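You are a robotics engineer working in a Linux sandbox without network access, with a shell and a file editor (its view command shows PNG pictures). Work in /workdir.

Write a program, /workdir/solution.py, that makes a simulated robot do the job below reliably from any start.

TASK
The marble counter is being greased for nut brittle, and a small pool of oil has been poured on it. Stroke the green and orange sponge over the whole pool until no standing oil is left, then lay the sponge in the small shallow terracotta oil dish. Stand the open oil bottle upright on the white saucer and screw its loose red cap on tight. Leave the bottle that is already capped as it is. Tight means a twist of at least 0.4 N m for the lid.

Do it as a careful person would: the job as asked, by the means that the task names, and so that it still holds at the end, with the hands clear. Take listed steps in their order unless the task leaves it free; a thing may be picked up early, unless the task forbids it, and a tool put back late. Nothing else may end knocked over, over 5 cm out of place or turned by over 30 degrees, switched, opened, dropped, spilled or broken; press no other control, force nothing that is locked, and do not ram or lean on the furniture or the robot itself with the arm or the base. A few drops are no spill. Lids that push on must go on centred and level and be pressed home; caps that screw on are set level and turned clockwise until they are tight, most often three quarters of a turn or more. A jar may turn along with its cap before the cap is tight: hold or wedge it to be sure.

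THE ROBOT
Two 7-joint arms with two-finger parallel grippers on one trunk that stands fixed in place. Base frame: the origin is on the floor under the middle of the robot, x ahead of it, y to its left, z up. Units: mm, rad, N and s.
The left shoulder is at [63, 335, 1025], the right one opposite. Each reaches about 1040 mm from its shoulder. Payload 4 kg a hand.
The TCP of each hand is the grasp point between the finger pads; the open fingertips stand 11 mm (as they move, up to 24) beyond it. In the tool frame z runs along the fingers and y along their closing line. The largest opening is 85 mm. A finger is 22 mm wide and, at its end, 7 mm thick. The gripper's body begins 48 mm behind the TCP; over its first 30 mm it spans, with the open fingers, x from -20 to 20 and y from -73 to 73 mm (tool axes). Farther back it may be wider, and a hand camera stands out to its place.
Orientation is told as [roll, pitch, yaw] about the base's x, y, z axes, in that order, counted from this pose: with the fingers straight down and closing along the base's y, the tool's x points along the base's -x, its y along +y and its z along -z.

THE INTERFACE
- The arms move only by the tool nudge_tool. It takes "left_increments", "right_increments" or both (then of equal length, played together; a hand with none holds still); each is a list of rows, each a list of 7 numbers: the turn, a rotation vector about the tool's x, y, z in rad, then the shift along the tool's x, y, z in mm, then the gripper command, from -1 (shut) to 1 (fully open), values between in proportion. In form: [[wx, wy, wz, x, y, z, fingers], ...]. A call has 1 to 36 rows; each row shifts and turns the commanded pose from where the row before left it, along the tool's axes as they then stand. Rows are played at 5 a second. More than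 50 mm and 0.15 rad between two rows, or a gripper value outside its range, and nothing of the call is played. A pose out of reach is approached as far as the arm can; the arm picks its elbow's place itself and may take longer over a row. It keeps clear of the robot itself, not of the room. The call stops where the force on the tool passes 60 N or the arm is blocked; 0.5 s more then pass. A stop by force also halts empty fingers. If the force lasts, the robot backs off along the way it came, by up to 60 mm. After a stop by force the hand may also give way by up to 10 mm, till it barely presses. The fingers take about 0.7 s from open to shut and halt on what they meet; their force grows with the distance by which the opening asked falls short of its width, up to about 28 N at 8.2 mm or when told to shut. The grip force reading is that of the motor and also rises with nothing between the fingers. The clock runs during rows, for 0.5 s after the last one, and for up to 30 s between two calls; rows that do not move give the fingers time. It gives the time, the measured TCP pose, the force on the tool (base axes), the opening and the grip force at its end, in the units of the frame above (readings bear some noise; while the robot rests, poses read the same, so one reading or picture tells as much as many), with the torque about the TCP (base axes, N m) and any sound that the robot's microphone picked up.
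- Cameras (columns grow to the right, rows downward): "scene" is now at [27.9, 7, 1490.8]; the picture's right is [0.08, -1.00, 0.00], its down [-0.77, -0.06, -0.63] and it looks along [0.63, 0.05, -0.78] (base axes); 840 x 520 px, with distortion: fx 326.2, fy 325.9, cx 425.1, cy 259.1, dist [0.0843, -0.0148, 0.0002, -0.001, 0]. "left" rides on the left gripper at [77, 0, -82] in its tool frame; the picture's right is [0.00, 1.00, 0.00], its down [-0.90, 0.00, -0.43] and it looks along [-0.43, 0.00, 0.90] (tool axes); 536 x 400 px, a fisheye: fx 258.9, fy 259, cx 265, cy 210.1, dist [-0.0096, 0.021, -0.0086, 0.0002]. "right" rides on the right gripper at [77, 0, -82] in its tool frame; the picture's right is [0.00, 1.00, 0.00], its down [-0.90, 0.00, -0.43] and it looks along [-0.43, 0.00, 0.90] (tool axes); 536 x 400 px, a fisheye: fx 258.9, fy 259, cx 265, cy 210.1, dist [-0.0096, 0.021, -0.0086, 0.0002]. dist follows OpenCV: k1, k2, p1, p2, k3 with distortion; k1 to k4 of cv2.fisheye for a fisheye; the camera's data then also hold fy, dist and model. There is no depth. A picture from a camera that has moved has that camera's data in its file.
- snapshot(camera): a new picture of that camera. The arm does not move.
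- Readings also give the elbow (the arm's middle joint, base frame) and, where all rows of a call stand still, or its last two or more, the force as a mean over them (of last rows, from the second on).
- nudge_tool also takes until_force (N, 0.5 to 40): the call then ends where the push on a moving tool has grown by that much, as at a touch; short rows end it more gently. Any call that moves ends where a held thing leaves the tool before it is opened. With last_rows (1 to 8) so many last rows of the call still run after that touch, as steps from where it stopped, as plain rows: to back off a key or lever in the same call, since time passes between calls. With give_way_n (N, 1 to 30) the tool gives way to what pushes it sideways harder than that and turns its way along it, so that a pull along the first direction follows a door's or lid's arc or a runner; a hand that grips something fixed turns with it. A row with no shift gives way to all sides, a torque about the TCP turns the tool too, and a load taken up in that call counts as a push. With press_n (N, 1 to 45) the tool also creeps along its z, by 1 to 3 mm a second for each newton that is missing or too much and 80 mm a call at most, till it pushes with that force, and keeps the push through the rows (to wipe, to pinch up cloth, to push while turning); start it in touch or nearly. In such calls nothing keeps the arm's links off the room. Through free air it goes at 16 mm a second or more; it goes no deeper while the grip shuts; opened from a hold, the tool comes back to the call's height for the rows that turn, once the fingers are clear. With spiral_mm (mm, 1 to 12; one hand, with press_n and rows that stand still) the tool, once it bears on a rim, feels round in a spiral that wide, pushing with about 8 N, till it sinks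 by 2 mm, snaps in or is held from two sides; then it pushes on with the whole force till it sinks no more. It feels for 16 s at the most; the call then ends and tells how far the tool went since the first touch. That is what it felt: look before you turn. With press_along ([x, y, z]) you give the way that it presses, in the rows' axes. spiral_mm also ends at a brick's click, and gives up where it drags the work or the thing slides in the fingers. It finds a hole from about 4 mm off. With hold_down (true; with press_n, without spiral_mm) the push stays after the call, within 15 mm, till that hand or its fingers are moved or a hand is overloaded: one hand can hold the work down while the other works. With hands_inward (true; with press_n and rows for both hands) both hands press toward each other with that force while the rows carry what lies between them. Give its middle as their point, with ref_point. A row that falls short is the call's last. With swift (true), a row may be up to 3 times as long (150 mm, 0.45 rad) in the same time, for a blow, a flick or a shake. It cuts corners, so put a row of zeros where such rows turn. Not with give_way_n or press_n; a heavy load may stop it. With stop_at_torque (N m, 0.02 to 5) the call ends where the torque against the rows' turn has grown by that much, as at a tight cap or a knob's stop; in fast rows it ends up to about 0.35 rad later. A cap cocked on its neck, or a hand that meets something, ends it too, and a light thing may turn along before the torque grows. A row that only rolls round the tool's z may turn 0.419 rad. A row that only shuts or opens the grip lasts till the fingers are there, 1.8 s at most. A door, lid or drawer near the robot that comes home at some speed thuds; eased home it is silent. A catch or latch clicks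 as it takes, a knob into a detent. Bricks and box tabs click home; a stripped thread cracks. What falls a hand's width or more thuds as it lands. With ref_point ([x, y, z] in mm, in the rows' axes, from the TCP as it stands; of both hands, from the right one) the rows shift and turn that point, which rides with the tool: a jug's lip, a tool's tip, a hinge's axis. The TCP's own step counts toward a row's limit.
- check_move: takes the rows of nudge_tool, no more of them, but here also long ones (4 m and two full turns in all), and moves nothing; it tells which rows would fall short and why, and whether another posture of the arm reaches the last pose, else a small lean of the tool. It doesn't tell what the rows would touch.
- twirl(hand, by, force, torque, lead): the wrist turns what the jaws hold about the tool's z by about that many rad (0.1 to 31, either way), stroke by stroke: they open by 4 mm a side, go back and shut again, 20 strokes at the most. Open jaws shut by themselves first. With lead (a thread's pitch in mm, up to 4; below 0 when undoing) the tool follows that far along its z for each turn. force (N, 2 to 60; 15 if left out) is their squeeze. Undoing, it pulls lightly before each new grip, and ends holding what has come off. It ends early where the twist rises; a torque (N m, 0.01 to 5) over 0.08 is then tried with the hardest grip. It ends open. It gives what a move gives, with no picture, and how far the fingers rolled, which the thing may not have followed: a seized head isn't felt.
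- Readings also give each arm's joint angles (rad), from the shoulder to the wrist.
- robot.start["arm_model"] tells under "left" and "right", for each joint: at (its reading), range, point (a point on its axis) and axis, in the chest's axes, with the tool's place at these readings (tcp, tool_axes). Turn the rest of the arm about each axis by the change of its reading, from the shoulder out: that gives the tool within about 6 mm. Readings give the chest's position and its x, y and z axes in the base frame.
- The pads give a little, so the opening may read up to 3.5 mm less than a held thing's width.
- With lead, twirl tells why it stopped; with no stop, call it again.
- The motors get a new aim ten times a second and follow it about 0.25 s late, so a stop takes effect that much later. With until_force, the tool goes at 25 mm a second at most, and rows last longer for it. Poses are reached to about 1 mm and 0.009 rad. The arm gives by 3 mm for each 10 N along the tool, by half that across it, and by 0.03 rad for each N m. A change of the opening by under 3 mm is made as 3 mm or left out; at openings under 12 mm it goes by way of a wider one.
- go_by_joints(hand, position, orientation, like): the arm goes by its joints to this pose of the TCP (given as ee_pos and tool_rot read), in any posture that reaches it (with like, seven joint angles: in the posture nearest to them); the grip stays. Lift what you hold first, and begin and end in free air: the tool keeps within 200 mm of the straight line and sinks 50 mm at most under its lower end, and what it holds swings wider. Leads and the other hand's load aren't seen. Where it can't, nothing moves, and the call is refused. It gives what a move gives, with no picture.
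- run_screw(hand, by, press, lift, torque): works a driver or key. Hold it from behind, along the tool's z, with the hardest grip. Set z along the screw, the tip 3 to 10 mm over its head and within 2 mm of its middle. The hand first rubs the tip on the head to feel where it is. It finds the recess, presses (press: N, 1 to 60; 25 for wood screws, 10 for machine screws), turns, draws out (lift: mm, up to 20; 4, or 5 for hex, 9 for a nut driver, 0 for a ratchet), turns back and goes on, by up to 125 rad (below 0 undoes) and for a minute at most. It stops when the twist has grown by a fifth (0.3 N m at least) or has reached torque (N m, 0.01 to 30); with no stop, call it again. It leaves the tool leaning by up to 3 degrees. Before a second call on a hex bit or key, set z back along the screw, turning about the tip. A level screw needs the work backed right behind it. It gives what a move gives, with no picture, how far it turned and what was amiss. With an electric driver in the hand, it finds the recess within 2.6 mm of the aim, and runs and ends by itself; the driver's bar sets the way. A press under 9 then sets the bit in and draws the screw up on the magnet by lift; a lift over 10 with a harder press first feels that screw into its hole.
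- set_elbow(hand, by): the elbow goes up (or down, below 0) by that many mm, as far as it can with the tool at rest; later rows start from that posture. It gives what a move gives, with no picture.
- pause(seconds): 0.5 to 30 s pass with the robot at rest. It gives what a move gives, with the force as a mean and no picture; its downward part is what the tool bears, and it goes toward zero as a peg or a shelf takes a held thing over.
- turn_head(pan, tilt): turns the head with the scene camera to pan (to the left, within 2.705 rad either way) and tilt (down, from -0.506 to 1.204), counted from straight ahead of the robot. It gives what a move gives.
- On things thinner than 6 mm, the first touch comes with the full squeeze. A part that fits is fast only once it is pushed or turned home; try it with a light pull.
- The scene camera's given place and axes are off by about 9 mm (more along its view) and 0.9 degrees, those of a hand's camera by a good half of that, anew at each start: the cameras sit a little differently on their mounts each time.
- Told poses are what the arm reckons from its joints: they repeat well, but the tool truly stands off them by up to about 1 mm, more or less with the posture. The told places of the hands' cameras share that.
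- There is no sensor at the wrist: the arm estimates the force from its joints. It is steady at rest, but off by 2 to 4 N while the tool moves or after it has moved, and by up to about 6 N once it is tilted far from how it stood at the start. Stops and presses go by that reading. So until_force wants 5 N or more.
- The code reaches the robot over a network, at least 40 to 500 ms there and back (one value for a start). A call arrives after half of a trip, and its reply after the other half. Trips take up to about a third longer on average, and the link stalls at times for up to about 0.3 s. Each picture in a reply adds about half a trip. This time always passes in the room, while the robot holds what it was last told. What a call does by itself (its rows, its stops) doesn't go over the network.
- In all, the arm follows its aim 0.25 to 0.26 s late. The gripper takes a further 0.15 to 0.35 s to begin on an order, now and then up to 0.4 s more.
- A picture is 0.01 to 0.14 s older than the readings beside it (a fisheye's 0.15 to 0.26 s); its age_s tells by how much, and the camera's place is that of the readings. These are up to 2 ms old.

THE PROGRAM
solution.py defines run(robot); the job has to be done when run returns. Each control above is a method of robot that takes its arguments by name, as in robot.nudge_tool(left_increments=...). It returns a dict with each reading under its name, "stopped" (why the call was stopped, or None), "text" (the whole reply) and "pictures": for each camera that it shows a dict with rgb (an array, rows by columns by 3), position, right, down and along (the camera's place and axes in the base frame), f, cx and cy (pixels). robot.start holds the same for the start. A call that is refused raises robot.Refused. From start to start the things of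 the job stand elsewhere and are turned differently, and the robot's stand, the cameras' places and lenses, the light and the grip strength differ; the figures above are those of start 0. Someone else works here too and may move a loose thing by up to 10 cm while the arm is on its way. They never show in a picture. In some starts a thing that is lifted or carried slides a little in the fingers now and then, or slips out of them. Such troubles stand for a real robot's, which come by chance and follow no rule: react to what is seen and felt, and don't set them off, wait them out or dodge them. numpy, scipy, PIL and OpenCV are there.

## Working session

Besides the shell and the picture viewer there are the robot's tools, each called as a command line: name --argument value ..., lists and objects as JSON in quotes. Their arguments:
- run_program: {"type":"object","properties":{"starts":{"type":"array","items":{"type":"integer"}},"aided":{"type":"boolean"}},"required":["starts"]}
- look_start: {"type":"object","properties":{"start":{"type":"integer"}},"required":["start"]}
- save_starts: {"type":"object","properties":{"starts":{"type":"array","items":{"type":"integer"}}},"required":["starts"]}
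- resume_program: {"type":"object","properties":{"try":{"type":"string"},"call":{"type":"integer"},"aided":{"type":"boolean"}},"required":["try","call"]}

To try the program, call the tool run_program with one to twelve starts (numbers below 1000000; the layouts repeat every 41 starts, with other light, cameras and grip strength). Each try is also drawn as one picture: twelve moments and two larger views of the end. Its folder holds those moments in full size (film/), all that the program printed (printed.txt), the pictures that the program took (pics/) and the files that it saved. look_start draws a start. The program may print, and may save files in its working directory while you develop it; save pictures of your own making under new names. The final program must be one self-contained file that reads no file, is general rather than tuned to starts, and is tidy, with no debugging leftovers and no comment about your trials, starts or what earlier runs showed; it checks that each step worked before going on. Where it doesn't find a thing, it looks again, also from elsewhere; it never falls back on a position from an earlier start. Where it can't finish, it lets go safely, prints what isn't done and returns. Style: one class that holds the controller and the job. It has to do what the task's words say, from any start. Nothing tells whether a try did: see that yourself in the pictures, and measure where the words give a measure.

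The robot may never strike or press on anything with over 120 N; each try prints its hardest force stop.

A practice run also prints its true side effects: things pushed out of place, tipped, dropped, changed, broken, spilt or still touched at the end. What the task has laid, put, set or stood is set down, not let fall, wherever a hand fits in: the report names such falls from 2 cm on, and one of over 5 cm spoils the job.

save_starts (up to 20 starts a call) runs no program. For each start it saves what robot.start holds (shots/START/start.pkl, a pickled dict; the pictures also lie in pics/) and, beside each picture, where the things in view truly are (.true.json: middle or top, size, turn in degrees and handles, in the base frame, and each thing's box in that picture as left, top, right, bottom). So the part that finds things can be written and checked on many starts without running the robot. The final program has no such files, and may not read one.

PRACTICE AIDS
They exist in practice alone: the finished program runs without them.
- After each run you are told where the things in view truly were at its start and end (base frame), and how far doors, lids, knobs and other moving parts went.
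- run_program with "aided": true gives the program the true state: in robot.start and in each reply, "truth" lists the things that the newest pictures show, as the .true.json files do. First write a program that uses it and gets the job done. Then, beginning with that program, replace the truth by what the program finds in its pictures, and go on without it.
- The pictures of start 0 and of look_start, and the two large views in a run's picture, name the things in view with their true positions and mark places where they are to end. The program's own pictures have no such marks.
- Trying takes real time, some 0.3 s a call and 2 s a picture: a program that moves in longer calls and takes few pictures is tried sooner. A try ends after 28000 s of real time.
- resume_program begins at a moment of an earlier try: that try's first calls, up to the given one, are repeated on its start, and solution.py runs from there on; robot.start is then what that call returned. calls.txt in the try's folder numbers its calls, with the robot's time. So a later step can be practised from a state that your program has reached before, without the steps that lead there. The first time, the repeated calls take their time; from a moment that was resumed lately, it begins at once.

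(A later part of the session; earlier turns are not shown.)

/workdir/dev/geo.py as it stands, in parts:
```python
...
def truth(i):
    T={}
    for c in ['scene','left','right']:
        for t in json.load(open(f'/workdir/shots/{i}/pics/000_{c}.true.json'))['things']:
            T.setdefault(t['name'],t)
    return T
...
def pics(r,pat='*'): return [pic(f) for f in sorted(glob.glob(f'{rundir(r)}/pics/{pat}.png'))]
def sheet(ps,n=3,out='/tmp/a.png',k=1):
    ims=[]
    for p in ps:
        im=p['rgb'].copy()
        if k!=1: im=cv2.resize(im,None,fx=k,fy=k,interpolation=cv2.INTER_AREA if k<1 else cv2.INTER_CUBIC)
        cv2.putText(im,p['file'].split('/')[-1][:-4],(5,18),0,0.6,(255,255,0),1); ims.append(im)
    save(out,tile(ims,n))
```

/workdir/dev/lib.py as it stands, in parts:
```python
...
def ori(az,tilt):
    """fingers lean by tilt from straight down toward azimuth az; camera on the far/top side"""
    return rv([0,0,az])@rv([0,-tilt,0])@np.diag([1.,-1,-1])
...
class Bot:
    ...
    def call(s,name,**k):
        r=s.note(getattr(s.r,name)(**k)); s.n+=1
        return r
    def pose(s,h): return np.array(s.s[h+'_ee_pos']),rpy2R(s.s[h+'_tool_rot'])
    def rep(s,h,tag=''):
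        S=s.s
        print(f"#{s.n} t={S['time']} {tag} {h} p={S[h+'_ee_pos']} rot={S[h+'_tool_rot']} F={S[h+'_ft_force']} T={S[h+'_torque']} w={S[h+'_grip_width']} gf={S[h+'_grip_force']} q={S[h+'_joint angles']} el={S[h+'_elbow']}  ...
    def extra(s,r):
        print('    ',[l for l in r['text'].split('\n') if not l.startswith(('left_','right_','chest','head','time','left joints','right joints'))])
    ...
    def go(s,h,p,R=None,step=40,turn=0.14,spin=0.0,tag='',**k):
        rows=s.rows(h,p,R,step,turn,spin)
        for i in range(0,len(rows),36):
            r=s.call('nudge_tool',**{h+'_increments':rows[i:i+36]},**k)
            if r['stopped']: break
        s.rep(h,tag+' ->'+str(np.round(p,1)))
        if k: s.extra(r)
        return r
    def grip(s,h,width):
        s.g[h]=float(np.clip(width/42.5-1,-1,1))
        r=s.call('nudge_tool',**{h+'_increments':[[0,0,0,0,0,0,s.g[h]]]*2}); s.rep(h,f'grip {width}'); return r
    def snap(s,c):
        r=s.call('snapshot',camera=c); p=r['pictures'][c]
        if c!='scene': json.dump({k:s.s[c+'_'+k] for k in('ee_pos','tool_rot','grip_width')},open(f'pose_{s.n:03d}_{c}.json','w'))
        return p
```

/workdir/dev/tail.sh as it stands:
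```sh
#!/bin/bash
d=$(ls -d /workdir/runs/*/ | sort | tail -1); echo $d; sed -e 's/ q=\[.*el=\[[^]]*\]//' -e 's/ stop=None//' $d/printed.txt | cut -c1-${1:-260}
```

```bash
cd /workdir/dev; ./tail.sh; python3 -c "
from geo import *
ps=[p for p in pics(6) if '000' not in p['file']]
for p in ps:
    if 'scene' in p['file']: p['rgb']=cv2.resize(p['rgb'][120:320,290:558],None,fx=2,fy=2)
sheet(ps[1:],n=4,k=0.8)"
```

```text
/workdir/runs/006_start13/
#1 t=4.1  ->[ 330  400 1240] left p=[330.0, 400.4, 1239.7] rot=[0.002, 0.172, 2.094] F=[1.3, -0.4, -0.2] T=[-0.13, 0.12, -0.13] w=85.1 gf=0.0
#2 t=8.8  ->[ 400 -200 1200] right p=[400.4, -199.6, 1200.0] rot=[0.0, 0.177, -2.62] F=[1.0, 1.2, -1.9] T=[-0.15, 0.17, 0.2] w=85.1 gf=0.1
az 0.8645972343668997
#5 t=12.7  ->[ 552. -110. 1030.] right p=[552.0, -109.4, 1029.3] rot=[0.0, 0.002, -2.281] F=[-1.1, -0.5, 0.7] T=[-0.03, -0.18, 0.15] w=85.1 gf=0.0
#7 t=14.5  ->[ 552. -110.  963.] right p=[551.2, -109.9, 962.9] rot=[-0.002, -0.002, -2.272] F=[-0.9, -0.6, 1.0] T=[0.06, -0.11, 0.25] w=85.1 gf=0.0
#9 t=16.4 grip 62 right p=[551.2, -110.4, 963.3] rot=[-0.002, 0.0, -2.272] F=[-0.7, -0.8, 1.7] T=[0.08, -0.1, 0.25] w=62.7 gf=1.2
#10 t=17.8 grip 56 right p=[551.2, -110.2, 964.4] rot=[-0.002, 0.0, -2.272] F=[-0.3, -0.3, 2.4] T=[0.04, 0.05, 0.23] w=56.0 gf=3.7
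#11 t=19.3 grip 50 right p=[551.3, -110.1, 964.6] rot=[0.0, 0.0, -2.272] F=[-0.2, -0.6, 3.1] T=[0.09, 0.06, 0.21] w=51.5 gf=5.2
#12 t=21.3 grip 44 right p=[551.6, -110.0, 964.9] rot=[-0.005, -0.003, -2.272] F=[-0.4, -1.3, 4.0] T=[0.2, -0.01, 0.1] w=46.4 gf=7.0
#15 t=23.4  ->[ 552. -110. 1010.] right p=[551.7, -110.1, 1007.9] rot=[-0.005, -0.003, -2.272] F=[-1.1, 1.0, -0.7] T=[-0.19, -0.38, 0.14] w=46.1 gf=5.5
{'name': 'polishing pad', 'centre': [552.0, -110.0, 984.0], 'corners': [[604.0, -97.0, 971.0], [556.0, -56.0, 972.0], [500.0, -122.0, 972.0], [548.0, -163.0, 972.0]], 'top_z': 1003.0}
#17 t=25.8  ->[ 463.   62. 1010.] right p=[463.7, 62.4, 1010.3] rot=[0.005, 0.002, 3.14] F=[1.6, -0.1, -1.6] T=[-0.05, 0.07, 0.14] w=46.1 gf=5.3
#20 t=27.5  ->[463.  62. 972.] right p=[462.6, 61.9, 971.7] rot=[0.002, 0.0, -3.14] F=[0.7, 0.8, -0.7] T=[-0.24, 0.0, 0.2] w=46.1 gf=5.5
#21 t=28.7 rest right p=[462.6, 61.8, 971.9] rot=[0.002, 0.0, -3.14] F=[0.9, 0.6, -0.8] T=[-0.21, 0.01, 0.21] w=46.1 gf=4.5
#22 t=29.6  ->[463.  62. 966.] right p=[462.6, 61.8, 967.3] rot=[0.0, 0.0, -3.14] F=[-1.0, -0.5, 3.4] T=[0.01, -0.22, 0.32] w=46.4 gf=6.0
#23 t=31.1  ->[463.  62. 963.] right p=[463.6, 62.6, 963.9] rot=[-0.002, 0.004, -3.14] F=[-0.7, -2.2, 5.2] T=[0.14, -0.1, 0.35] w=46.1 gf=6.8
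#24 t=32.0  ->[463.  62. 961.] right p=[463.0, 62.1, 962.6] rot=[-0.003, 0.005, -3.14] F=[0.5, -0.4, 6.9] T=[0.01, 0.03, 0.38] w=46.1 gf=7.2
#25 t=32.9  ->[463.  62. 959.] right p=[463.5, 61.9, 960.7] rot=[-0.005, 0.006, -3.139] F=[0.0, -1.7, 8.5] T=[0.16, -0.02, 0.32] w=46.4 gf=8.8
#26 t=33.8  ->[463.  62. 957.] right p=[463.4, 62.2, 959.0] rot=[-0.007, 0.007, -3.14] F=[0.3, -2.4, 10.7] T=[0.23, 0.08, 0.35] w=46.4 gf=8.8
{'name': 'polishing pad', 'centre': [464.0, 62.0, 945.0], 'corners': [[508.0, 31.0, 933.0], [509.0, 92.0, 933.0], [419.0, 92.0, 933.0], [419.0, 32.0, 933.0]], 'top_z': 962.0}
#28 t=37.4  ->[343.  62. 959.] right p=[345.5, 61.9, 958.7] rot=[-0.005, 0.012, 3.136] F=[6.8, -0.8, 10.2] T=[0.11, 0.23, 0.1] w=46.1 gf=8.1
     []
{'name': 'polishing pad', 'centre': [350.0, 62.0, 945.0], 'corners': [[395.0, 31.0, 935.0], [395.0, 92.0, 935.0], [307.0, 93.0, 957.0], [306.0, 32.0, 957.0]], 'top_z': 965.0}
#30 t=39.0  ->[ 345.5   61.9 1010. ] right p=[341.6, 61.8, 1005.0] rot=[0.001, 0.007, 3.135] F=[0.8, -0.7, -3.4] T=[0.05, 0.17, -0.07] w=45.1 gf=5.5
#31 t=40.5  ->[ 393.    2. 1100.] right p=[394.4, 2.4, 1099.5] rot=[0.0, 0.006, 3.136] F=[0.4, 0.2, -2.7] T=[0.06, 0.06, 0.09] w=45.1 gf=4.9
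                                                                                                                                                                                                                                                                    
```

View /tmp/a.png

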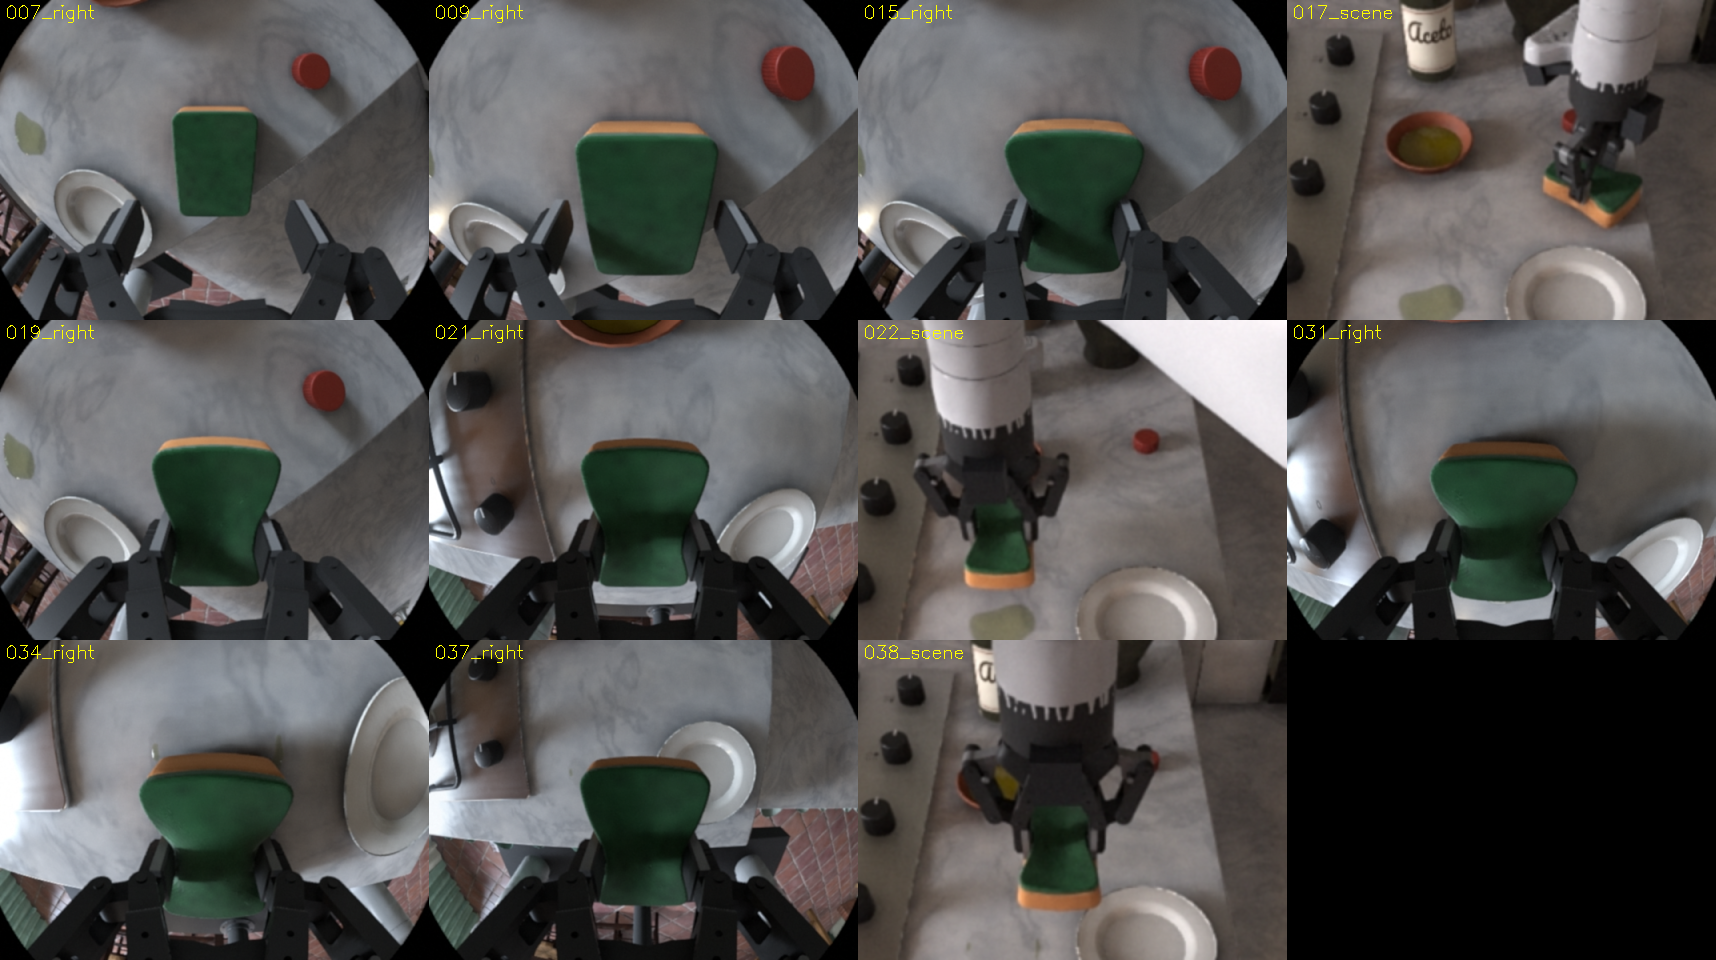

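```bash
cd /workdir; cat > solution.py <<'E'
import sys; sys.path.insert(0,'/workdir/dev')
from lib import *
def run(robot):
    b=Bot(robot); D=np.radians; h='right'; b.g[h]=44/42.5-1
    P=np.array([393,62.])
    b.go(h,[P[0]+50,P[1]+18,985],ori(0,0))
    b.go(h,[P[0]+50,P[1]+18,961],step=10)
    b.go(h,[P[0]-40,P[1]+18,961],step=10)
    b.go(h,[P[0]-40,P[1]-18,961],step=10)
    b.go(h,[P[0]+50,P[1]-18,961],step=10)
    b.go(h,[P[0]+50,P[1]-18,1030],step=20)
    b.go(h,[P[0]-10,P[1]+10,1060],ori(D(30),0)); b.snap(h)
    b.go(h,[623,78,1030],ori(D(36),D(8))); b.snap(h); b.snap('scene')
    b.go(h,[623,78,995],step=15)
    b.go(h,[623,78,975],step=5,until_force=5); b.snap(h); print(b.truth['polishing pad'],b.truth['board oil dish'])
    b.grip(h,75); b.snap(h); print(b.truth['polishing pad'],b.truth['board oil dish'])
    b.go(h,[600,60,1080]); b.snap(h); print(b.truth['polishing pad'],b.truth['board oil dish'])
    b.go(h,[400,20,1050],ori(D(0),D(20))); b.snap(h); b.snap('scene')
    b.g[h]=55/42.5-1
    b.go(h,[600,-80,1200],ori(D(24),D(60)))
    R=ori(D(24),D(72)); B=np.array([960,60,1108.])
    b.go(h,B-R[:,2]*90,R); b.snap(h)
    b.go(h,B-R[:,2]*40,R,step=20); b.snap(h)
    b.go(h,B-R[:,2]*3,R,step=10); b.snap(h)
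    b.grip(h,0); b.snap(h); b.snap('scene'); print(b.truth['oil bottle'])
    b.go(h,B+[-8,-3,15],step=10); b.snap(h); print(b.truth['oil bottle'])
    b.go(h,B+[-40,-18,135],step=20); b.snap(h); print(b.truth['oil bottle'])
    b.go(h,[750,-33,1243],step=25); b.snap('scene'); print(b.truth['oil bottle'])
    b.go(h,[398,-79,1170],ori(D(80),D(72)),step=25); b.snap(h); b.snap('scene'); print(b.truth['oil bottle'])
    print(' '*3000)
E
```

```text
(no output)
```

resume_program --try "runs/006_start13" --call 31 --aided true

```text
start 13: the program ran to its end; ended at 90 s after 40 calls; force stops 0; side effects: oil bottle is still touched; picture: runs/007_start13/film.png
truly, at the start (base frame, mm): polishing pad middle [552.0, -110.0, 946.0]; board oil dish middle [623.0, 78.0, 941.0], turned -97.0 degrees; oil bottle middle [960.0, 60.0, 1029.0], turned 121.0 degrees; saucer middle [398.0, -79.0, 938.0], turned 6.0 degrees; hob front left knob middle [440.0, 210.0, 950.0], turned to 0.0 degrees (shut 0.0, open 160.0); hob back left knob middle [560.0, 210.0, 950.0], turned to 0.0 degrees (shut 0.0, open 160.0); curtain ring middle [282.0, 171.0, 870.0], slid to 0.0 (shut 0.0, open 160.0); curtain ring middle [282.0, 35.0, 870.0], slid to 0.0 (shut 0.0, open 80.0); curtain ring middle [282.0, 262.0, 870.0], slid to 0.0 (shut 0.0, open 241.0); lid middle [670.0, -100.0, 938.0], turned -90.0 degrees; hob back right knob middle [680.0, 210.0, 950.0], turned to 0.0 degrees (shut 0.0, open 160.0)
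truly, at the end (base frame, mm): polishing pad middle [629.0, 82.0, 967.0]; board oil dish middle [623.0, 78.0, 941.0], turned -97.0 degrees; oil bottle middle [399.0, -78.0, 1090.0], turned -179.0 degrees; saucer middle [398.0, -79.0, 938.0], turned 6.0 degrees; curtain ring middle [282.0, 35.0, 870.0], slid to 0.0 (shut 0.0, open 80.0); lid middle [670.0, -100.0, 938.0], turned -90.0 degrees; hob front left knob middle [440.0, 210.0, 950.0], turned to 0.0 degrees (shut 0.0, open 160.0); curtain ring middle [282.0, 394.0, 870.0], slid to 0.0 (shut 0.0, open 321.0); curtain ring middle [282.0, 498.0, 870.0], slid to 0.0 (shut 0.0, open 401.0); curtain ring middle [282.0, 262.0, 870.0], slid to 0.0 (shut 0.0, open 241.0); hob back left knob middle [560.0, 210.0, 950.0], turned to 0.0 degrees (shut 0.0, open 160.0); curtain ring middle [282.0, 171.0, 870.0], slid to 0.0 (shut 0.0, open 160.0); lid middle [787.0, 86.0, 1123.0], turned -80.0 degrees; curtain ring middle [282.0, 617.0, 870.0], slid to 0.0 (shut 0.0, open 481.0)
truly, parts that move: hob front left knob turns from 0 (shut) to 160 (open) degrees: 0 at the start, 0 to 0 on the way, 0 at the end; hob back left knob turns from 0 (shut) to 160 (open) degrees: 0 at the start, 0 to 0 on the way, 0 at the end; curtain ring slides from 0 (shut) to 160 (open) mm: 0 at the start, 0 to 0 on the way, 0 at the end; curtain ring slides from 0 (shut) to 80 (open) mm: 0 at the start, 0 to 0 on the way, 0 at the end; curtain ring slides from 0 (shut) to 241 (open) mm: 0 at the start, 0 to 0 on the way, 0 at the end; hob back right knob turns from 0 (shut) to 160 (open) degrees: 0 at the start, 0 to 0 on the way, 0 at the end; curtain ring slides from 0 (shut) to 481 (open) mm: 0 at the start, 0 to 0 on the way, 0 at the end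; hob front right knob turns from 0 (shut) to 160 (open) degrees: 0 at the start, 0 to 0 on the way, 0 at the end
```

```bash
cd /workdir/dev; sed -i 's/ el=\\\[\[^\]\]\*\\\]//' tail.sh; cat > tail.sh <<'E'
#!/bin/bash
d=$(ls -d /workdir/runs/*/ | sort | tail -1); echo $d; sed -e 's/ el=\[[^]]*\]//' -e 's/ stop=None//' -e "s/'corners.*top_z': [0-9.]*}//" -e "s/'size': \[[^]]*\], //" -e 's/, / /g' -e 's/ *$//' $d/printed.txt | cut -c1-${1:-260}
E
./tail.sh; cat >> geo.py <<'E'
def last(): return int(sorted(glob.glob('/workdir/runs/*'))[-1].split('/')[-1][:3])
def overview(r=None,n=5,k=0.65,sel=slice(None)):
    ps=[p for p in pics(r or last()) if '000' not in p['file']]
    for p in ps:
        if 'scene' in p['file']: p['rgb']=cv2.resize(p['rgb'][60:360,230:632],(536,400))
    sheet(ps[sel],n=n,k=k)
E
python3 -c "
from geo import *
overview()"
```

```text
/workdir/runs/007_start13/
#1 t=42.0  ->[443.  80. 985.] right p=[441.8 80.9 984.1] rot=[0.004 -0.002 -3.138] F=[1.3 -1.2 0.8] T=[0.08 0.16 0.19] w=45.1 gf=5.5 q=[0.949 0.653 0.257 1.14 -0.157 1.372 -0.709]
#2 t=43.4  ->[443.  80. 961.] right p=[443.8 79.9 964.5] rot=[-0.002 0.002 -3.138] F=[0.2 -0.7 7.0] T=[0.08 0.14 0.18] w=46.1 gf=6.8 q=[0.963 0.663 0.284 1.189 -0.18 1.311 -0.688]
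#3 t=46.0  ->[353.  80. 961.] right p=[355.4 79.4 961.4] rot=[-0.004 0.007 -3.142] F=[5.6 0.5 5.1] T=[0.21 0.25 0.12] w=46.1 gf=7.0 q=[1.115 0.531 0.274 1.435 -0.143 1.189 -0.824]
#4 t=47.5  ->[353.  44. 961.] right p=[349.8 46.6 961.6] rot=[-0.009 0.004 -3.137] F=[-0.7 2.1 5.0] T=[0.39 -0.03 0.0] w=46.1 gf=7.2 q=[1.091 0.463 0.272 1.548 -0.136 1.141 -0.785]
#5 t=50.3  ->[443.  44. 961.] right p=[440.7 42.4 960.5] rot=[-0.002 -0.003 -3.136] F=[-6.5 -1.7 6.2] T=[0.16 -0.32 0.11] w=46.1 gf=7.6 q=[0.922 0.599 0.269 1.319 -0.162 1.246 -0.641]
#6 t=51.8  ->[ 443.   44. 1030.] right p=[444.5 42.0 1027.0] rot=[0.0 0.0 -3.138] F=[0.4 -1.1 -2.1] T=[0.22 -0.04 0.21] w=45.1 gf=5.6 q=[0.913 0.564 0.272 1.161 -0.145 1.436 -0.66]
#7 t=53.4  ->[ 383.   72. 1060.] right p=[383.1 72.5 1059.4] rot=[0.002 0.002 -2.621] F=[1.4 -1.1 -1.4] T=[0.3 0.03 0.06] w=45.1 gf=5.3 q=[0.99 0.501 0.175 1.152 -0.082 1.494 -0.309]
#9 t=55.8  ->[ 623   78 1030] right p=[623.6 79.2 1028.6] rot=[-0.003 0.134 -2.515] F=[-0.1 -1.3 -2.6] T=[0.13 0.14 0.31] w=45.1 gf=5.8 q=[0.648 0.981 0.143 0.342 -0.129 1.688 0.028]
#12 t=57.9  ->[623  78 995] right p=[622.4 77.5 995.9] rot=[-0.002 0.136 -2.515] F=[2.2 -0.8 -0.8] T=[0.21 0.24 0.29] w=45.1 gf=4.6 q=[0.66 0.935 0.141 0.545 -0.12 1.529 0.04]
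#13 t=59.6  ->[623  78 975] right p=[622.9 78.0 983.3] rot=[0.0 0.136 -2.515] F=[0.0 1.4 0.4] T=[-0.12 -0.02 0.27] w=45.4 gf=5.8 q=[0.661 0.937 0.138 0.581 -0.119 1.491 0.042] stop=stopped in row 5 (right hand): the force on the tool changed by as much as was 
     ["stopped in row 5 (right hand): the force on the tool changed by as much as was asked; the commanded pose now lies on the row's line as far along as the tool got"]
{'name': 'polishing pad' 'centre': [627.0 81.0 964.0]  {'name': 'board oil dish' 'centre': [623.0 78.0 941.0] 'yaw': -97.0 'tilt': 0 'foot_top_z': [930.0 952.0]}
#15 t=61.4 grip 75 right p=[623.4 78.0 982.5] rot=[-0.001 0.136 -2.515] F=[1.4 0.5 -1.6] T=[-0.04 0.23 0.33] w=75.5 gf=0.0 q=[0.661 0.937 0.138 0.585 -0.119 1.489 0.042]
{'name': 'polishing pad' 'centre': [629.0 82.0 967.0]  {'name': 'board oil dish' 'centre': [623.0 78.0 941.0] 'yaw': -97.0 'tilt': 0 'foot_top_z': [930.0 952.0]}
#17 t=63.2  ->[ 600   60 1080] right p=[599.8 59.0 1080.2] rot=[-0.002 0.138 -2.515] F=[-2.1 -0.9 -1.1] T=[0.15 -0.28 0.15] w=75.5 gf=0.0 q=[0.649 0.871 0.134 0.405 -0.113 1.731 0.031]
{'name': 'polishing pad' 'centre': [629.0 82.0 967.0]  {'name': 'board oil dish' 'centre': [623.0 78.0 941.0] 'yaw': -97.0 'tilt': 0 'foot_top_z': [930.0 952.0]}
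#19 t=65.8  ->[ 400   20 1050] right p=[400.0 19.4 1050.0] rot=[-0.004 0.352 -3.14] F=[1.8 -0.5 0.1] T=[0.11 0.28 0.33] w=75.5 gf=0.1 q=[1.372 0.298 0.531 1.587 0.134 1.066 -0.927]
#22 t=68.9  ->[ 600  -80 1200] right p=[600.6 -79.5 1200.0] rot=[-0.002 1.037 -2.728] F=[1.6 1.0 -2.9] T=[-0.18 -0.38 0.52] w=55.7 gf=0.1 q=[0.932 0.059 0.524 1.801 -0.089 0.253 0.063]
#23 t=71.4  ->[ 881.8   25.2 1135.8] right p=[881.6 26.4 1135.9] rot=[0.025 1.26 -2.693] F=[3.4 -2.3 -1.4] T=[-0.09 -0.09 0.85] w=55.7 gf=0.1 q=[0.387 0.792 -0.028 1.068 -0.436 0.021 0.468]
#25 t=73.1  ->[ 925.2   44.5 1120.4] right p=[926.0 45.9 1121.5] rot=[-0.007 1.256 -2.732] F=[2.9 -1.9 -2.3] T=[-0.07 -0.47 0.8] w=55.7 gf=0.1 q=[0.442 0.941 0.11 0.81 -0.464 0.15 0.386]
#27 t=74.9  ->[ 957.4   58.8 1108.9] right p=[956.9 58.4 1107.9] rot=[-0.007 1.255 -2.73] F=[3.1 -0.8 -1.2] T=[-0.09 -0.26 0.82] w=55.7 gf=0.1 q=[0.454 1.072 0.209 0.572 -0.468 0.264 0.295]
#29 t=76.9 grip 0 right p=[956.6 58.3 1108.2] rot=[-0.007 1.256 -2.732] F=[3.2 -0.9 -1.4] T=[-0.05 -0.27 0.85] w=26.2 gf=30.2 q=[0.456 1.07 0.208 0.576 -0.468 0.262 0.297]
{'name': 'oil bottle' 'centre': [959.0 59.0 1029.0] 'yaw': 121.0 'tilt': 0 'foot_top_z': [930.0 1128.0]}
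#32 t=79.4  ->[ 952.   57. 1123.] right p=[951.4 56.7 1124.1] rot=[-0.009 1.255 -2.733] F=[4.6 -1.5 -4.1] T=[-0.05 -0.36 0.87] w=26.2 gf=30.8 q=[0.459 1.042 0.22 0.585 -0.463 0.281 0.284]
{'name': 'oil bottle' 'centre': [954.0 58.0 1045.0] 'yaw': 121.0 'tilt': 0 'foot_top_z': [946.0 1144.0]}
#34 t=81.7  ->[ 920.   42. 1243.] right p=[920.7 41.5 1241.6] rot=[-0.009 1.255 -2.733] F=[3.9 -0.9 -4.0] T=[-0.09 -0.42 0.72] w=25.9 gf=30.6 q=[0.468 0.916 0.302 0.478 -0.415 0.517 0.175]
{'name': 'oil bottle' 'centre': [923.0 43.0 1163.0] 'yaw': 124.0 'tilt': 0 'foot_top_z': [1064.0 1263.0]}
#36 t=85.0  ->[ 750  -33 1243] right p=[750.2 -33.1 1242.6] rot=[-0.007 1.255 -2.732] F=[4.5 -1.3 -3.0] T=[0.04 -0.13 0.75] w=25.9 gf=31.3 q=[0.408 0.372 0.019 1.452 -0.414 0.07 0.412]
{'name': 'oil bottle' 'centre': [753.0 -32.0 1163.0] 'yaw': 124.0 'tilt': 0 'foot_top_z': [1064.0 1262.0]}
#38 t=89.5  ->[ 398  -79 1170] right p=[398.3 -80.8 1169.5] rot=[0.003 1.253 -1.735] F=[0.9 0.9 -7.2] T=[0.29 -0.36 0.45] w=25.9 gf=30.8 q=[-1.145 0.925 -1.887 2.07 -0.108 0.461 1.051]
{'name': 'oil bottle' 'centre': [399.0 -78.0 1090.0] 'yaw': -179.0 'tilt': 0 'foot_top_z': [991.0 1189.0]}
```

View /tmp/a.png

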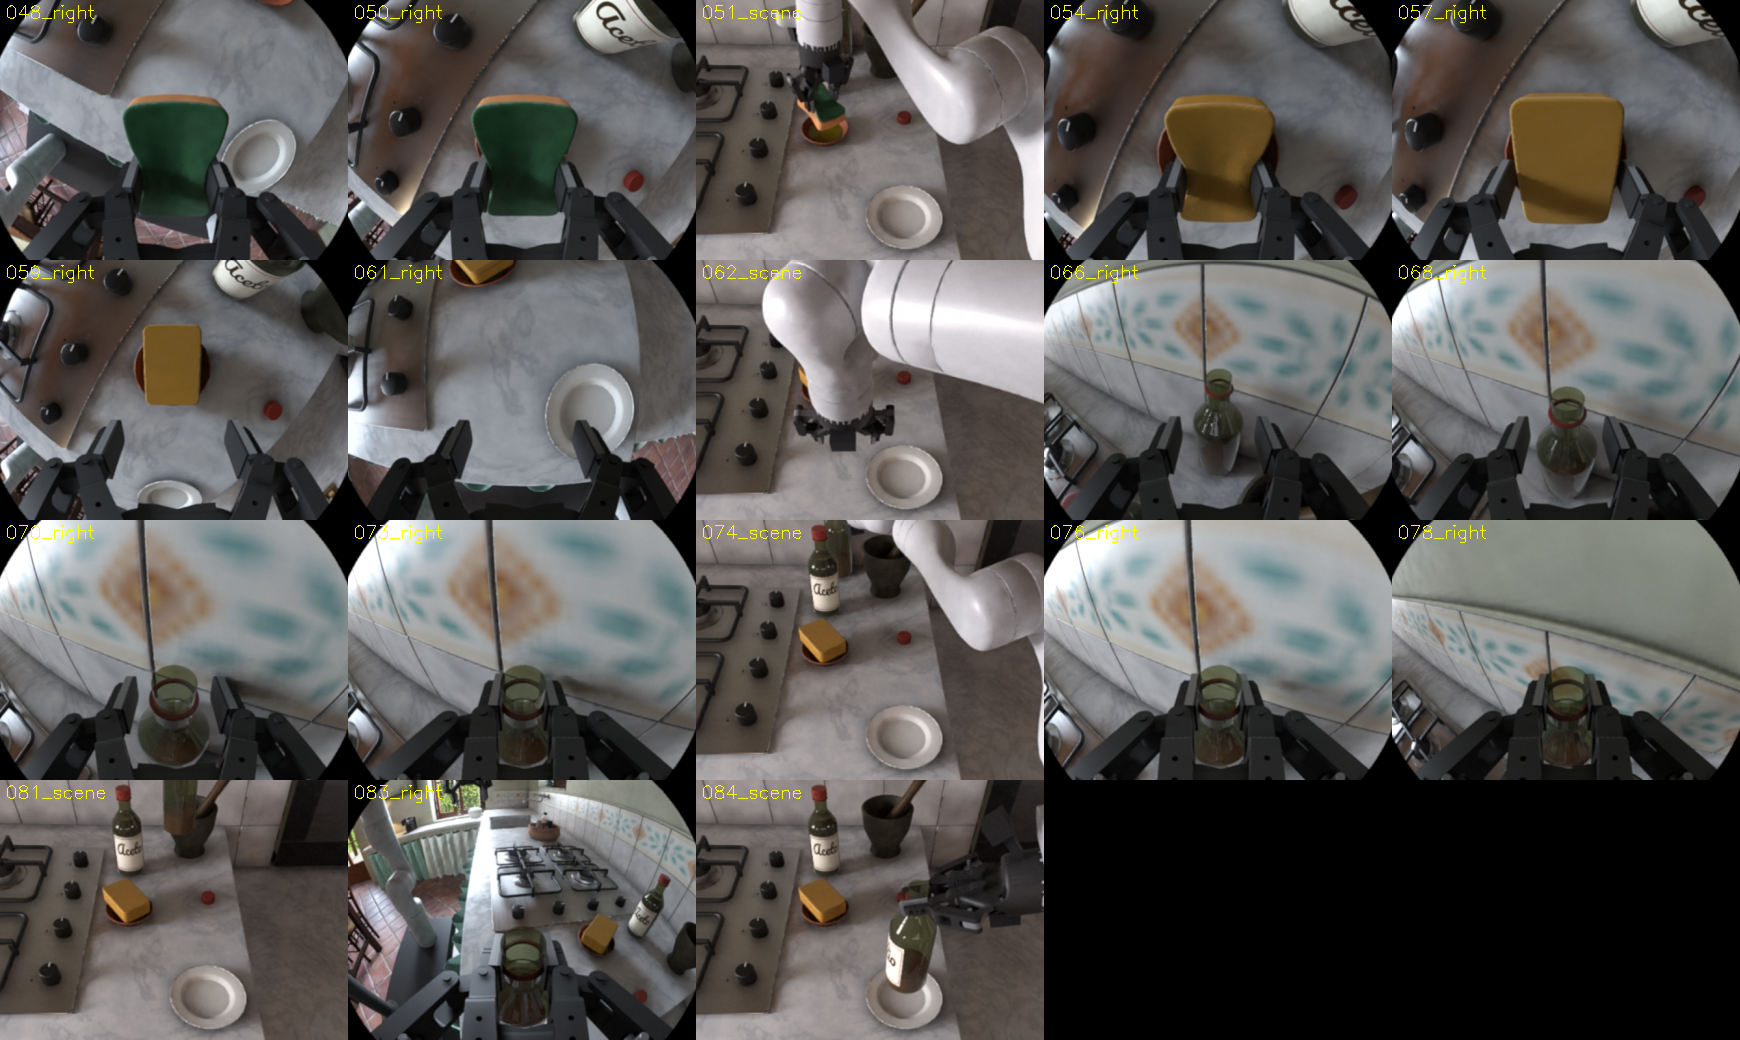

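```bash
cd /workdir; tail -4 runs/007_start13/calls.txt; cat > solution.py <<'E'
import sys; sys.path.insert(0,'/workdir/dev')
from lib import *
def run(robot):
    b=Bot(robot); D=np.radians; h='right'; b.g[h]=-1
    T=lambda *n:[print('   ',b.truth.get(k)) for k in n]
    b.go(h,[397,-80,1125],step=10)
    b.go(h,[397,-80,1100],step=3,until_force=5); b.snap('scene'); T('oil bottle','saucer')
    b.grip(h,60); p,R=b.pose(h)
    b.go(h,p-R[:,2]*70,step=20); b.snap(h); T('oil bottle','saucer')
    b.go(h,[480,-200,1230],ori(D(40),D(30)))
    b.go(h,[670,-100,1020],ori(D(20),D(0))); b.snap(h)
    b.go(h,[670,-100,956],step=15); b.snap(h)
    b.grip(h,0); b.snap(h)
    b.go(h,[660,-100,1020],step=15); b.snap(h); T('lid')
    b.go(h,[520,-120,1220])
    B=np.array([398,-79,1005.]); R=ori(D(-90),D(80))
    b.go('left',[398,120,1150],R); b.snap('left')
    b.go('left',B-R[:,2]*90,R); b.snap('left'); T('oil bottle')
    B[:2]=b.truth['oil bottle']['centre'][:2]
    b.go('left',B,R,step=15); b.snap('left')
    b.grip('left',0); b.snap('left'); b.snap('scene'); T('oil bottle')
    B[:2]=b.truth['oil bottle']['centre'][:2]
    b.go(h,[*B[:2],1195],ori(D(0),0)); b.snap(h); b.snap('scene'); T('oil bottle','lid')
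    b.go(h,[*B[:2],1168],step=10); b.snap(h); T('oil bottle','lid')
    print(' '*3000)
E
```

```text
68 85.2 s snapshot
69 89.5 s nudge_tool
70 89.7 s snapshot
71 90.0 s snapshot
```

resume_program --try "runs/007_start13" --call 69 --aided true

```text
start 13: the program ran to its end; ended at 127 s after 30 calls; force stops 0; side effects: oil bottle is still touched; oil bottle/cap is still touched; picture: runs/008_start13/film.png
truly, at the start (base frame, mm): polishing pad middle [552.0, -110.0, 946.0]; board oil dish middle [623.0, 78.0, 941.0], turned -97.0 degrees; oil bottle middle [960.0, 60.0, 1029.0], turned 121.0 degrees; saucer middle [398.0, -79.0, 938.0], turned 6.0 degrees; hob front left knob middle [440.0, 210.0, 950.0], turned to 0.0 degrees (shut 0.0, open 160.0); hob back left knob middle [560.0, 210.0, 950.0], turned to 0.0 degrees (shut 0.0, open 160.0); curtain ring middle [282.0, 171.0, 870.0], slid to 0.0 (shut 0.0, open 160.0); curtain ring middle [282.0, 35.0, 870.0], slid to 0.0 (shut 0.0, open 80.0); curtain ring middle [282.0, 262.0, 870.0], slid to 0.0 (shut 0.0, open 241.0); lid middle [670.0, -100.0, 938.0], turned -90.0 degrees; hob back right knob middle [680.0, 210.0, 950.0], turned to 0.0 degrees (shut 0.0, open 160.0)
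truly, at the end (base frame, mm): polishing pad middle [629.0, 82.0, 967.0]; board oil dish middle [623.0, 78.0, 941.0], turned -97.0 degrees; oil bottle middle [397.0, -77.0, 1034.0], turned -179.0 degrees; saucer middle [398.0, -79.0, 938.0], turned 6.0 degrees; lid middle [397.0, -77.0, 1151.0], turned -106.0 degrees; curtain ring middle [282.0, 35.0, 870.0], slid to 0.0 (shut 0.0, open 80.0); hob front left knob middle [440.0, 210.0, 950.0], turned to 0.0 degrees (shut 0.0, open 160.0); curtain ring middle [282.0, 171.0, 870.0], slid to 0.0 (shut 0.0, open 160.0); hob back left knob middle [560.0, 210.0, 950.0], turned to 0.0 degrees (shut 0.0, open 160.0); curtain ring middle [282.0, 262.0, 870.0], slid to 0.0 (shut 0.0, open 241.0); hob back right knob middle [680.0, 210.0, 950.0], turned to 0.0 degrees (shut 0.0, open 160.0); curtain ring middle [282.0, -332.0, 700.0], slid to 0.0 (shut 0.0, open 80.0); vinegar bottle middle [787.0, 86.0, 1029.0], turned -80.0 degrees; lid middle [787.0, 86.0, 1123.0], turned -80.0 degrees
truly, parts that move: hob front left knob turns from 0 (shut) to 160 (open) degrees: 0 at the start, 0 to 0 on the way, 0 at the end; hob back left knob turns from 0 (shut) to 160 (open) degrees: 0 at the start, 0 to 0 on the way, 0 at the end; curtain ring slides from 0 (shut) to 160 (open) mm: 0 at the start, 0 to 0 on the way, 0 at the end; curtain ring slides from 0 (shut) to 80 (open) mm: 0 at the start, 0 to 0 on the way, 0 at the end; curtain ring slides from 0 (shut) to 241 (open) mm: 0 at the start, 0 to 0 on the way, 0 at the end; hob back right knob turns from 0 (shut) to 160 (open) degrees: 0 at the start, 0 to 0 on the way, 0 at the end; curtain ring slides from 0 (shut) to 321 (open) mm: 0 at the start, 0 to 0 on the way, 0 at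 the end; curtain ring slides from 0 (shut) to 401 (open) mm: 0 at the start, 0 to 0 on the way, 0 at the end
```

```bash
cd /workdir/dev; ./tail.sh;  tail -3 ../runs/008*/calls.txt; python3 -c "
from geo import *
overview()"
```

```text
/workdir/runs/008_start13/
#1 t=91.1  ->[ 397  -80 1125] right p=[396.9 -79.9 1124.6] rot=[-0.005 1.255 -1.745] F=[-1.3 2.2 -4.3] T=[-0.13 -0.23 0.16] w=26.2 gf=31.1 q=[-1.107 0.984 -1.803 2.162 -0.089 0.354 1.124]
#2 t=93.1  ->[ 397  -80 1100] right p=[396.8 -79.7 1113.1] rot=[0.004 1.255 -1.738] F=[-0.4 1.8 -1.6] T=[-0.14 -0.35 0.29] w=26.2 gf=30.7 q=[-1.096 1.004 -1.78 2.185 -0.073 0.325 1.138] stop=stopped in row 7 (right hand): the force on the tool changed by as mu
     ["stopped in row 7 (right hand): the force on the tool changed by as much as was asked; the commanded pose now lies on the row's line as far along as the tool got"]
    {'name': 'oil bottle' 'centre': [397.0 -77.0 1034.0] 'yaw': -180.0 'tilt': 0 'foot_top_z': [935.0 1133.0]}
    {'name': 'saucer' 'centre': [398.0 -79.0 938.0] 'yaw': 6.0 'tilt': 0 'foot_top_z': [930.0 947.0]}
#4 t=95.1 grip 60 right p=[396.9 -79.7 1113.1] rot=[0.002 1.257 -1.74] F=[-0.4 1.4 -1.2] T=[-0.18 -0.31 0.25] w=60.5 gf=0.0 q=[-1.096 1.005 -1.78 2.185 -0.073 0.325 1.138]
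#5 t=96.6  ->[ 385.5 -145.3 1134.7] right p=[385.8 -145.8 1135.0] rot=[0.003 1.257 -1.74] F=[-1.1 0.5 -5.8] T=[0.46 -0.27 0.21] w=60.5 gf=0.0 q=[-1.307 1.049 -1.874 2.133 -0.065 0.564 1.134]
    {'name': 'oil bottle' 'centre': [397.0 -77.0 1034.0] 'yaw': -180.0 'tilt': 0 'foot_top_z': [935.0 1133.0]}
    {'name': 'saucer' 'centre': [398.0 -79.0 938.0] 'yaw': 6.0 'tilt': 0 'foot_top_z': [930.0 947.0]}
#7 t=99.4  ->[ 480 -200 1230] right p=[480.7 -199.6 1229.9] rot=[0.002 0.525 -2.44] F=[0.2 -0.8 -1.5] T=[0.04 0.0 0.28] w=60.5 gf=0.1 q=[-1.286 0.099 -1.503 1.395 -0.154 1.278 0.518]
#8 t=103.0  ->[ 670 -100 1020] right p=[669.4 -101.3 1020.8] rot=[-0.001 -0.003 -2.794] F=[1.7 2.0 0.1] T=[-0.26 0.21 0.08] w=60.5 gf=0.1 q=[0.241 1.011 -0.695 0.398 0.588 1.813 -0.152]
#10 t=105.0  ->[ 670 -100  956] right p=[669.8 -99.8 955.7] rot=[-0.001 -0.003 -2.794] F=[0.2 -0.1 0.0] T=[-0.05 0.12 0.23] w=60.5 gf=0.1 q=[0.168 1.019 -0.738 0.646 0.609 1.614 -0.236]
#12 t=108.2 grip 0 right p=[669.7 -99.2 956.1] rot=[-0.001 -0.002 -2.794] F=[-0.2 -0.8 2.4] T=[-0.07 0.07 0.3] w=31.4 gf=30.6 q=[0.168 1.018 -0.738 0.646 0.607 1.613 -0.237]
#14 t=110.2  ->[ 660 -100 1020] right p=[660.0 -99.8 1019.6] rot=[-0.001 -0.003 -2.793] F=[0.3 -0.5 -2.0] T=[0.13 0.17 0.13] w=31.4 gf=30.9 q=[0.215 0.977 -0.723 0.492 0.59 1.773 -0.192]
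    {'name': 'lid' 'centre': [787.0 86.0 1123.0] 'yaw': -80.0 'tilt': 0 'foot_top_z': [1115.0 1131.0]}
#16 t=113.5  ->[ 520 -120 1220] right p=[518.4 -121.3 1220.3] rot=[0.0 0.01 -2.793] F=[-1.4 1.1 -0.5] T=[-0.18 -0.1 0.12] w=31.4 gf=30.5 q=[0.391 0.564 -0.11 0.517 0.068 2.053 -0.103]
#17 t=116.2  ->[ 398  120 1150] left p=[398.0 119.9 1150.5] rot=[-0.016 1.4 1.56] F=[0.7 -1.2 1.1] T=[0.29 -0.18 0.16] w=85.1 gf=0.1 q=[0.019 0.314 0.375 2.061 -1.29 1.754 2.431]
#19 t=118.2  ->[ 398.     9.6 1020.6] left p=[397.2 9.4 1020.0] rot=[-0.012 1.395 1.55] F=[0.6 -1.6 1.2] T=[0.36 -0.4 -0.01] w=85.1 gf=0.1 q=[0.23 0.609 0.251 2.218 -1.573 1.536 2.812]
    {'name': 'oil bottle' 'centre': [397.0 -77.0 1034.0] 'yaw': -180.0 'tilt': 0 'foot_top_z': [935.0 1133.0]}
#21 t=120.4  ->[ 397.  -77. 1005.] left p=[396.9 -76.9 1005.7] rot=[0.037 1.395 1.606] F=[0.7 -2.0 0.0] T=[0.11 -0.03 -0.11] w=85.1 gf=0.0 q=[0.405 0.653 0.155 2.18 -1.806 1.405 2.803]
#23 t=122.9 grip 0 left p=[396.9 -76.4 1005.7] rot=[0.024 1.395 1.594] F=[1.1 -1.6 1.1] T=[0.23 -0.03 -0.08] w=67.2 gf=30.7 q=[0.405 0.653 0.155 2.182 -1.808 1.405 2.806]
    {'name': 'oil bottle' 'centre': [397.0 -77.0 1034.0] 'yaw': -179.0 'tilt': 0 'foot_top_z': [935.0 1133.0]}
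#26 t=125.1  ->[ 397.  -77. 1195.] right p=[397.3 -76.5 1195.3] rot=[0.007 -0.003 3.14] F=[2.3 -0.9 0.7] T=[0.12 0.32 0.08] w=31.4 gf=30.0 q=[0.583 0.29 -0.098 1.038 0.031 1.822 -0.67]
    {'name': 'oil bottle' 'centre': [397.0 -77.0 1034.0] 'yaw': -179.0 'tilt': 0 'foot_top_z': [935.0 1133.0]}
    {'name': 'lid' 'centre': [787.0 86.0 1123.0] 'yaw': -80.0 'tilt': 0 'foot_top_z': [1115.0 1131.0]}
#29 t=127.0  ->[ 397.  -77. 1168.] right p=[396.7 -76.7 1168.3] rot=[0.005 -0.005 -3.142] F=[0.4 -1.5 0.7] T=[0.25 0.09 0.22] w=31.4 gf=30.2 q=[0.576 0.276 -0.099 1.145 0.03 1.73 -0.667]
    {'name': 'oil bottle' 'centre': [397.0 -77.0 1034.0] 'yaw': -179.0 'tilt': 0 'foot_top_z': [935.0 1133.0]}
    {'name': 'lid' 'centre': [787.0 86.0 1123.0] 'yaw': -80.0 'tilt': 0 'foot_top_z': [1115.0 1131.0]}

97 125.6 s snapshot
98 127.0 s nudge_tool
99 127.2 s snapshot
```

View /tmp/a.png

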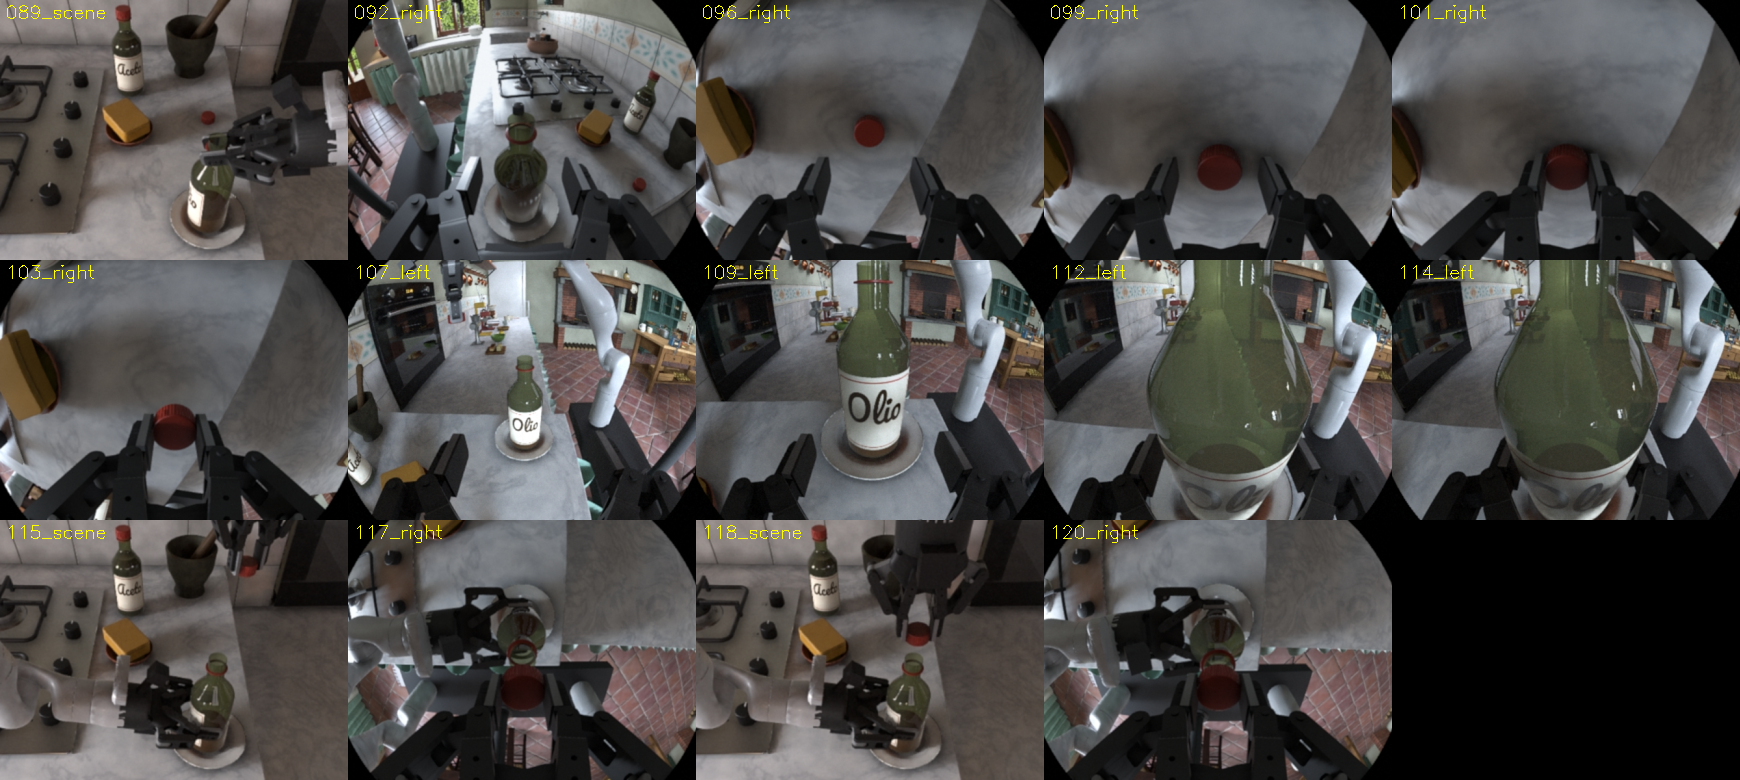

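```bash
cd /workdir; cat > solution.py <<'E'
import sys; sys.path.insert(0,'/workdir/dev')
from lib import *
def run(robot):
    b=Bot(robot); D=np.radians; h='right'; b.g={'left':-1,'right':-1}
    def T(r):
        print('    ',[(t['name'],t['centre'],t['yaw'],t['tilt']) for t in r['truth'] if t['name'] in('lid','oil bottle') and t['centre'][0]<600])
    b.go(h,[397,-77,1168],ori(D(120),0),spin=D(120)); b.snap(h)
    b.go(h,[397,-77,1140],step=2,until_force=5); T(b.call('snapshot',camera='scene'))
    for i in range(10):
        r=b.call('nudge_tool',right_increments=[[0,0,0.1,0,0,0,-1]]*5,press_n=6,stop_at_torque=0.55); b.rep(h,f'turn{i}'); b.extra(r); print('     L',r['left_torque'],r['left_ft_force'])
        T(b.call('snapshot',camera='scene'))
        if r['stopped']: break
    print(' '*3000)
E
```

```text
(no output)
```

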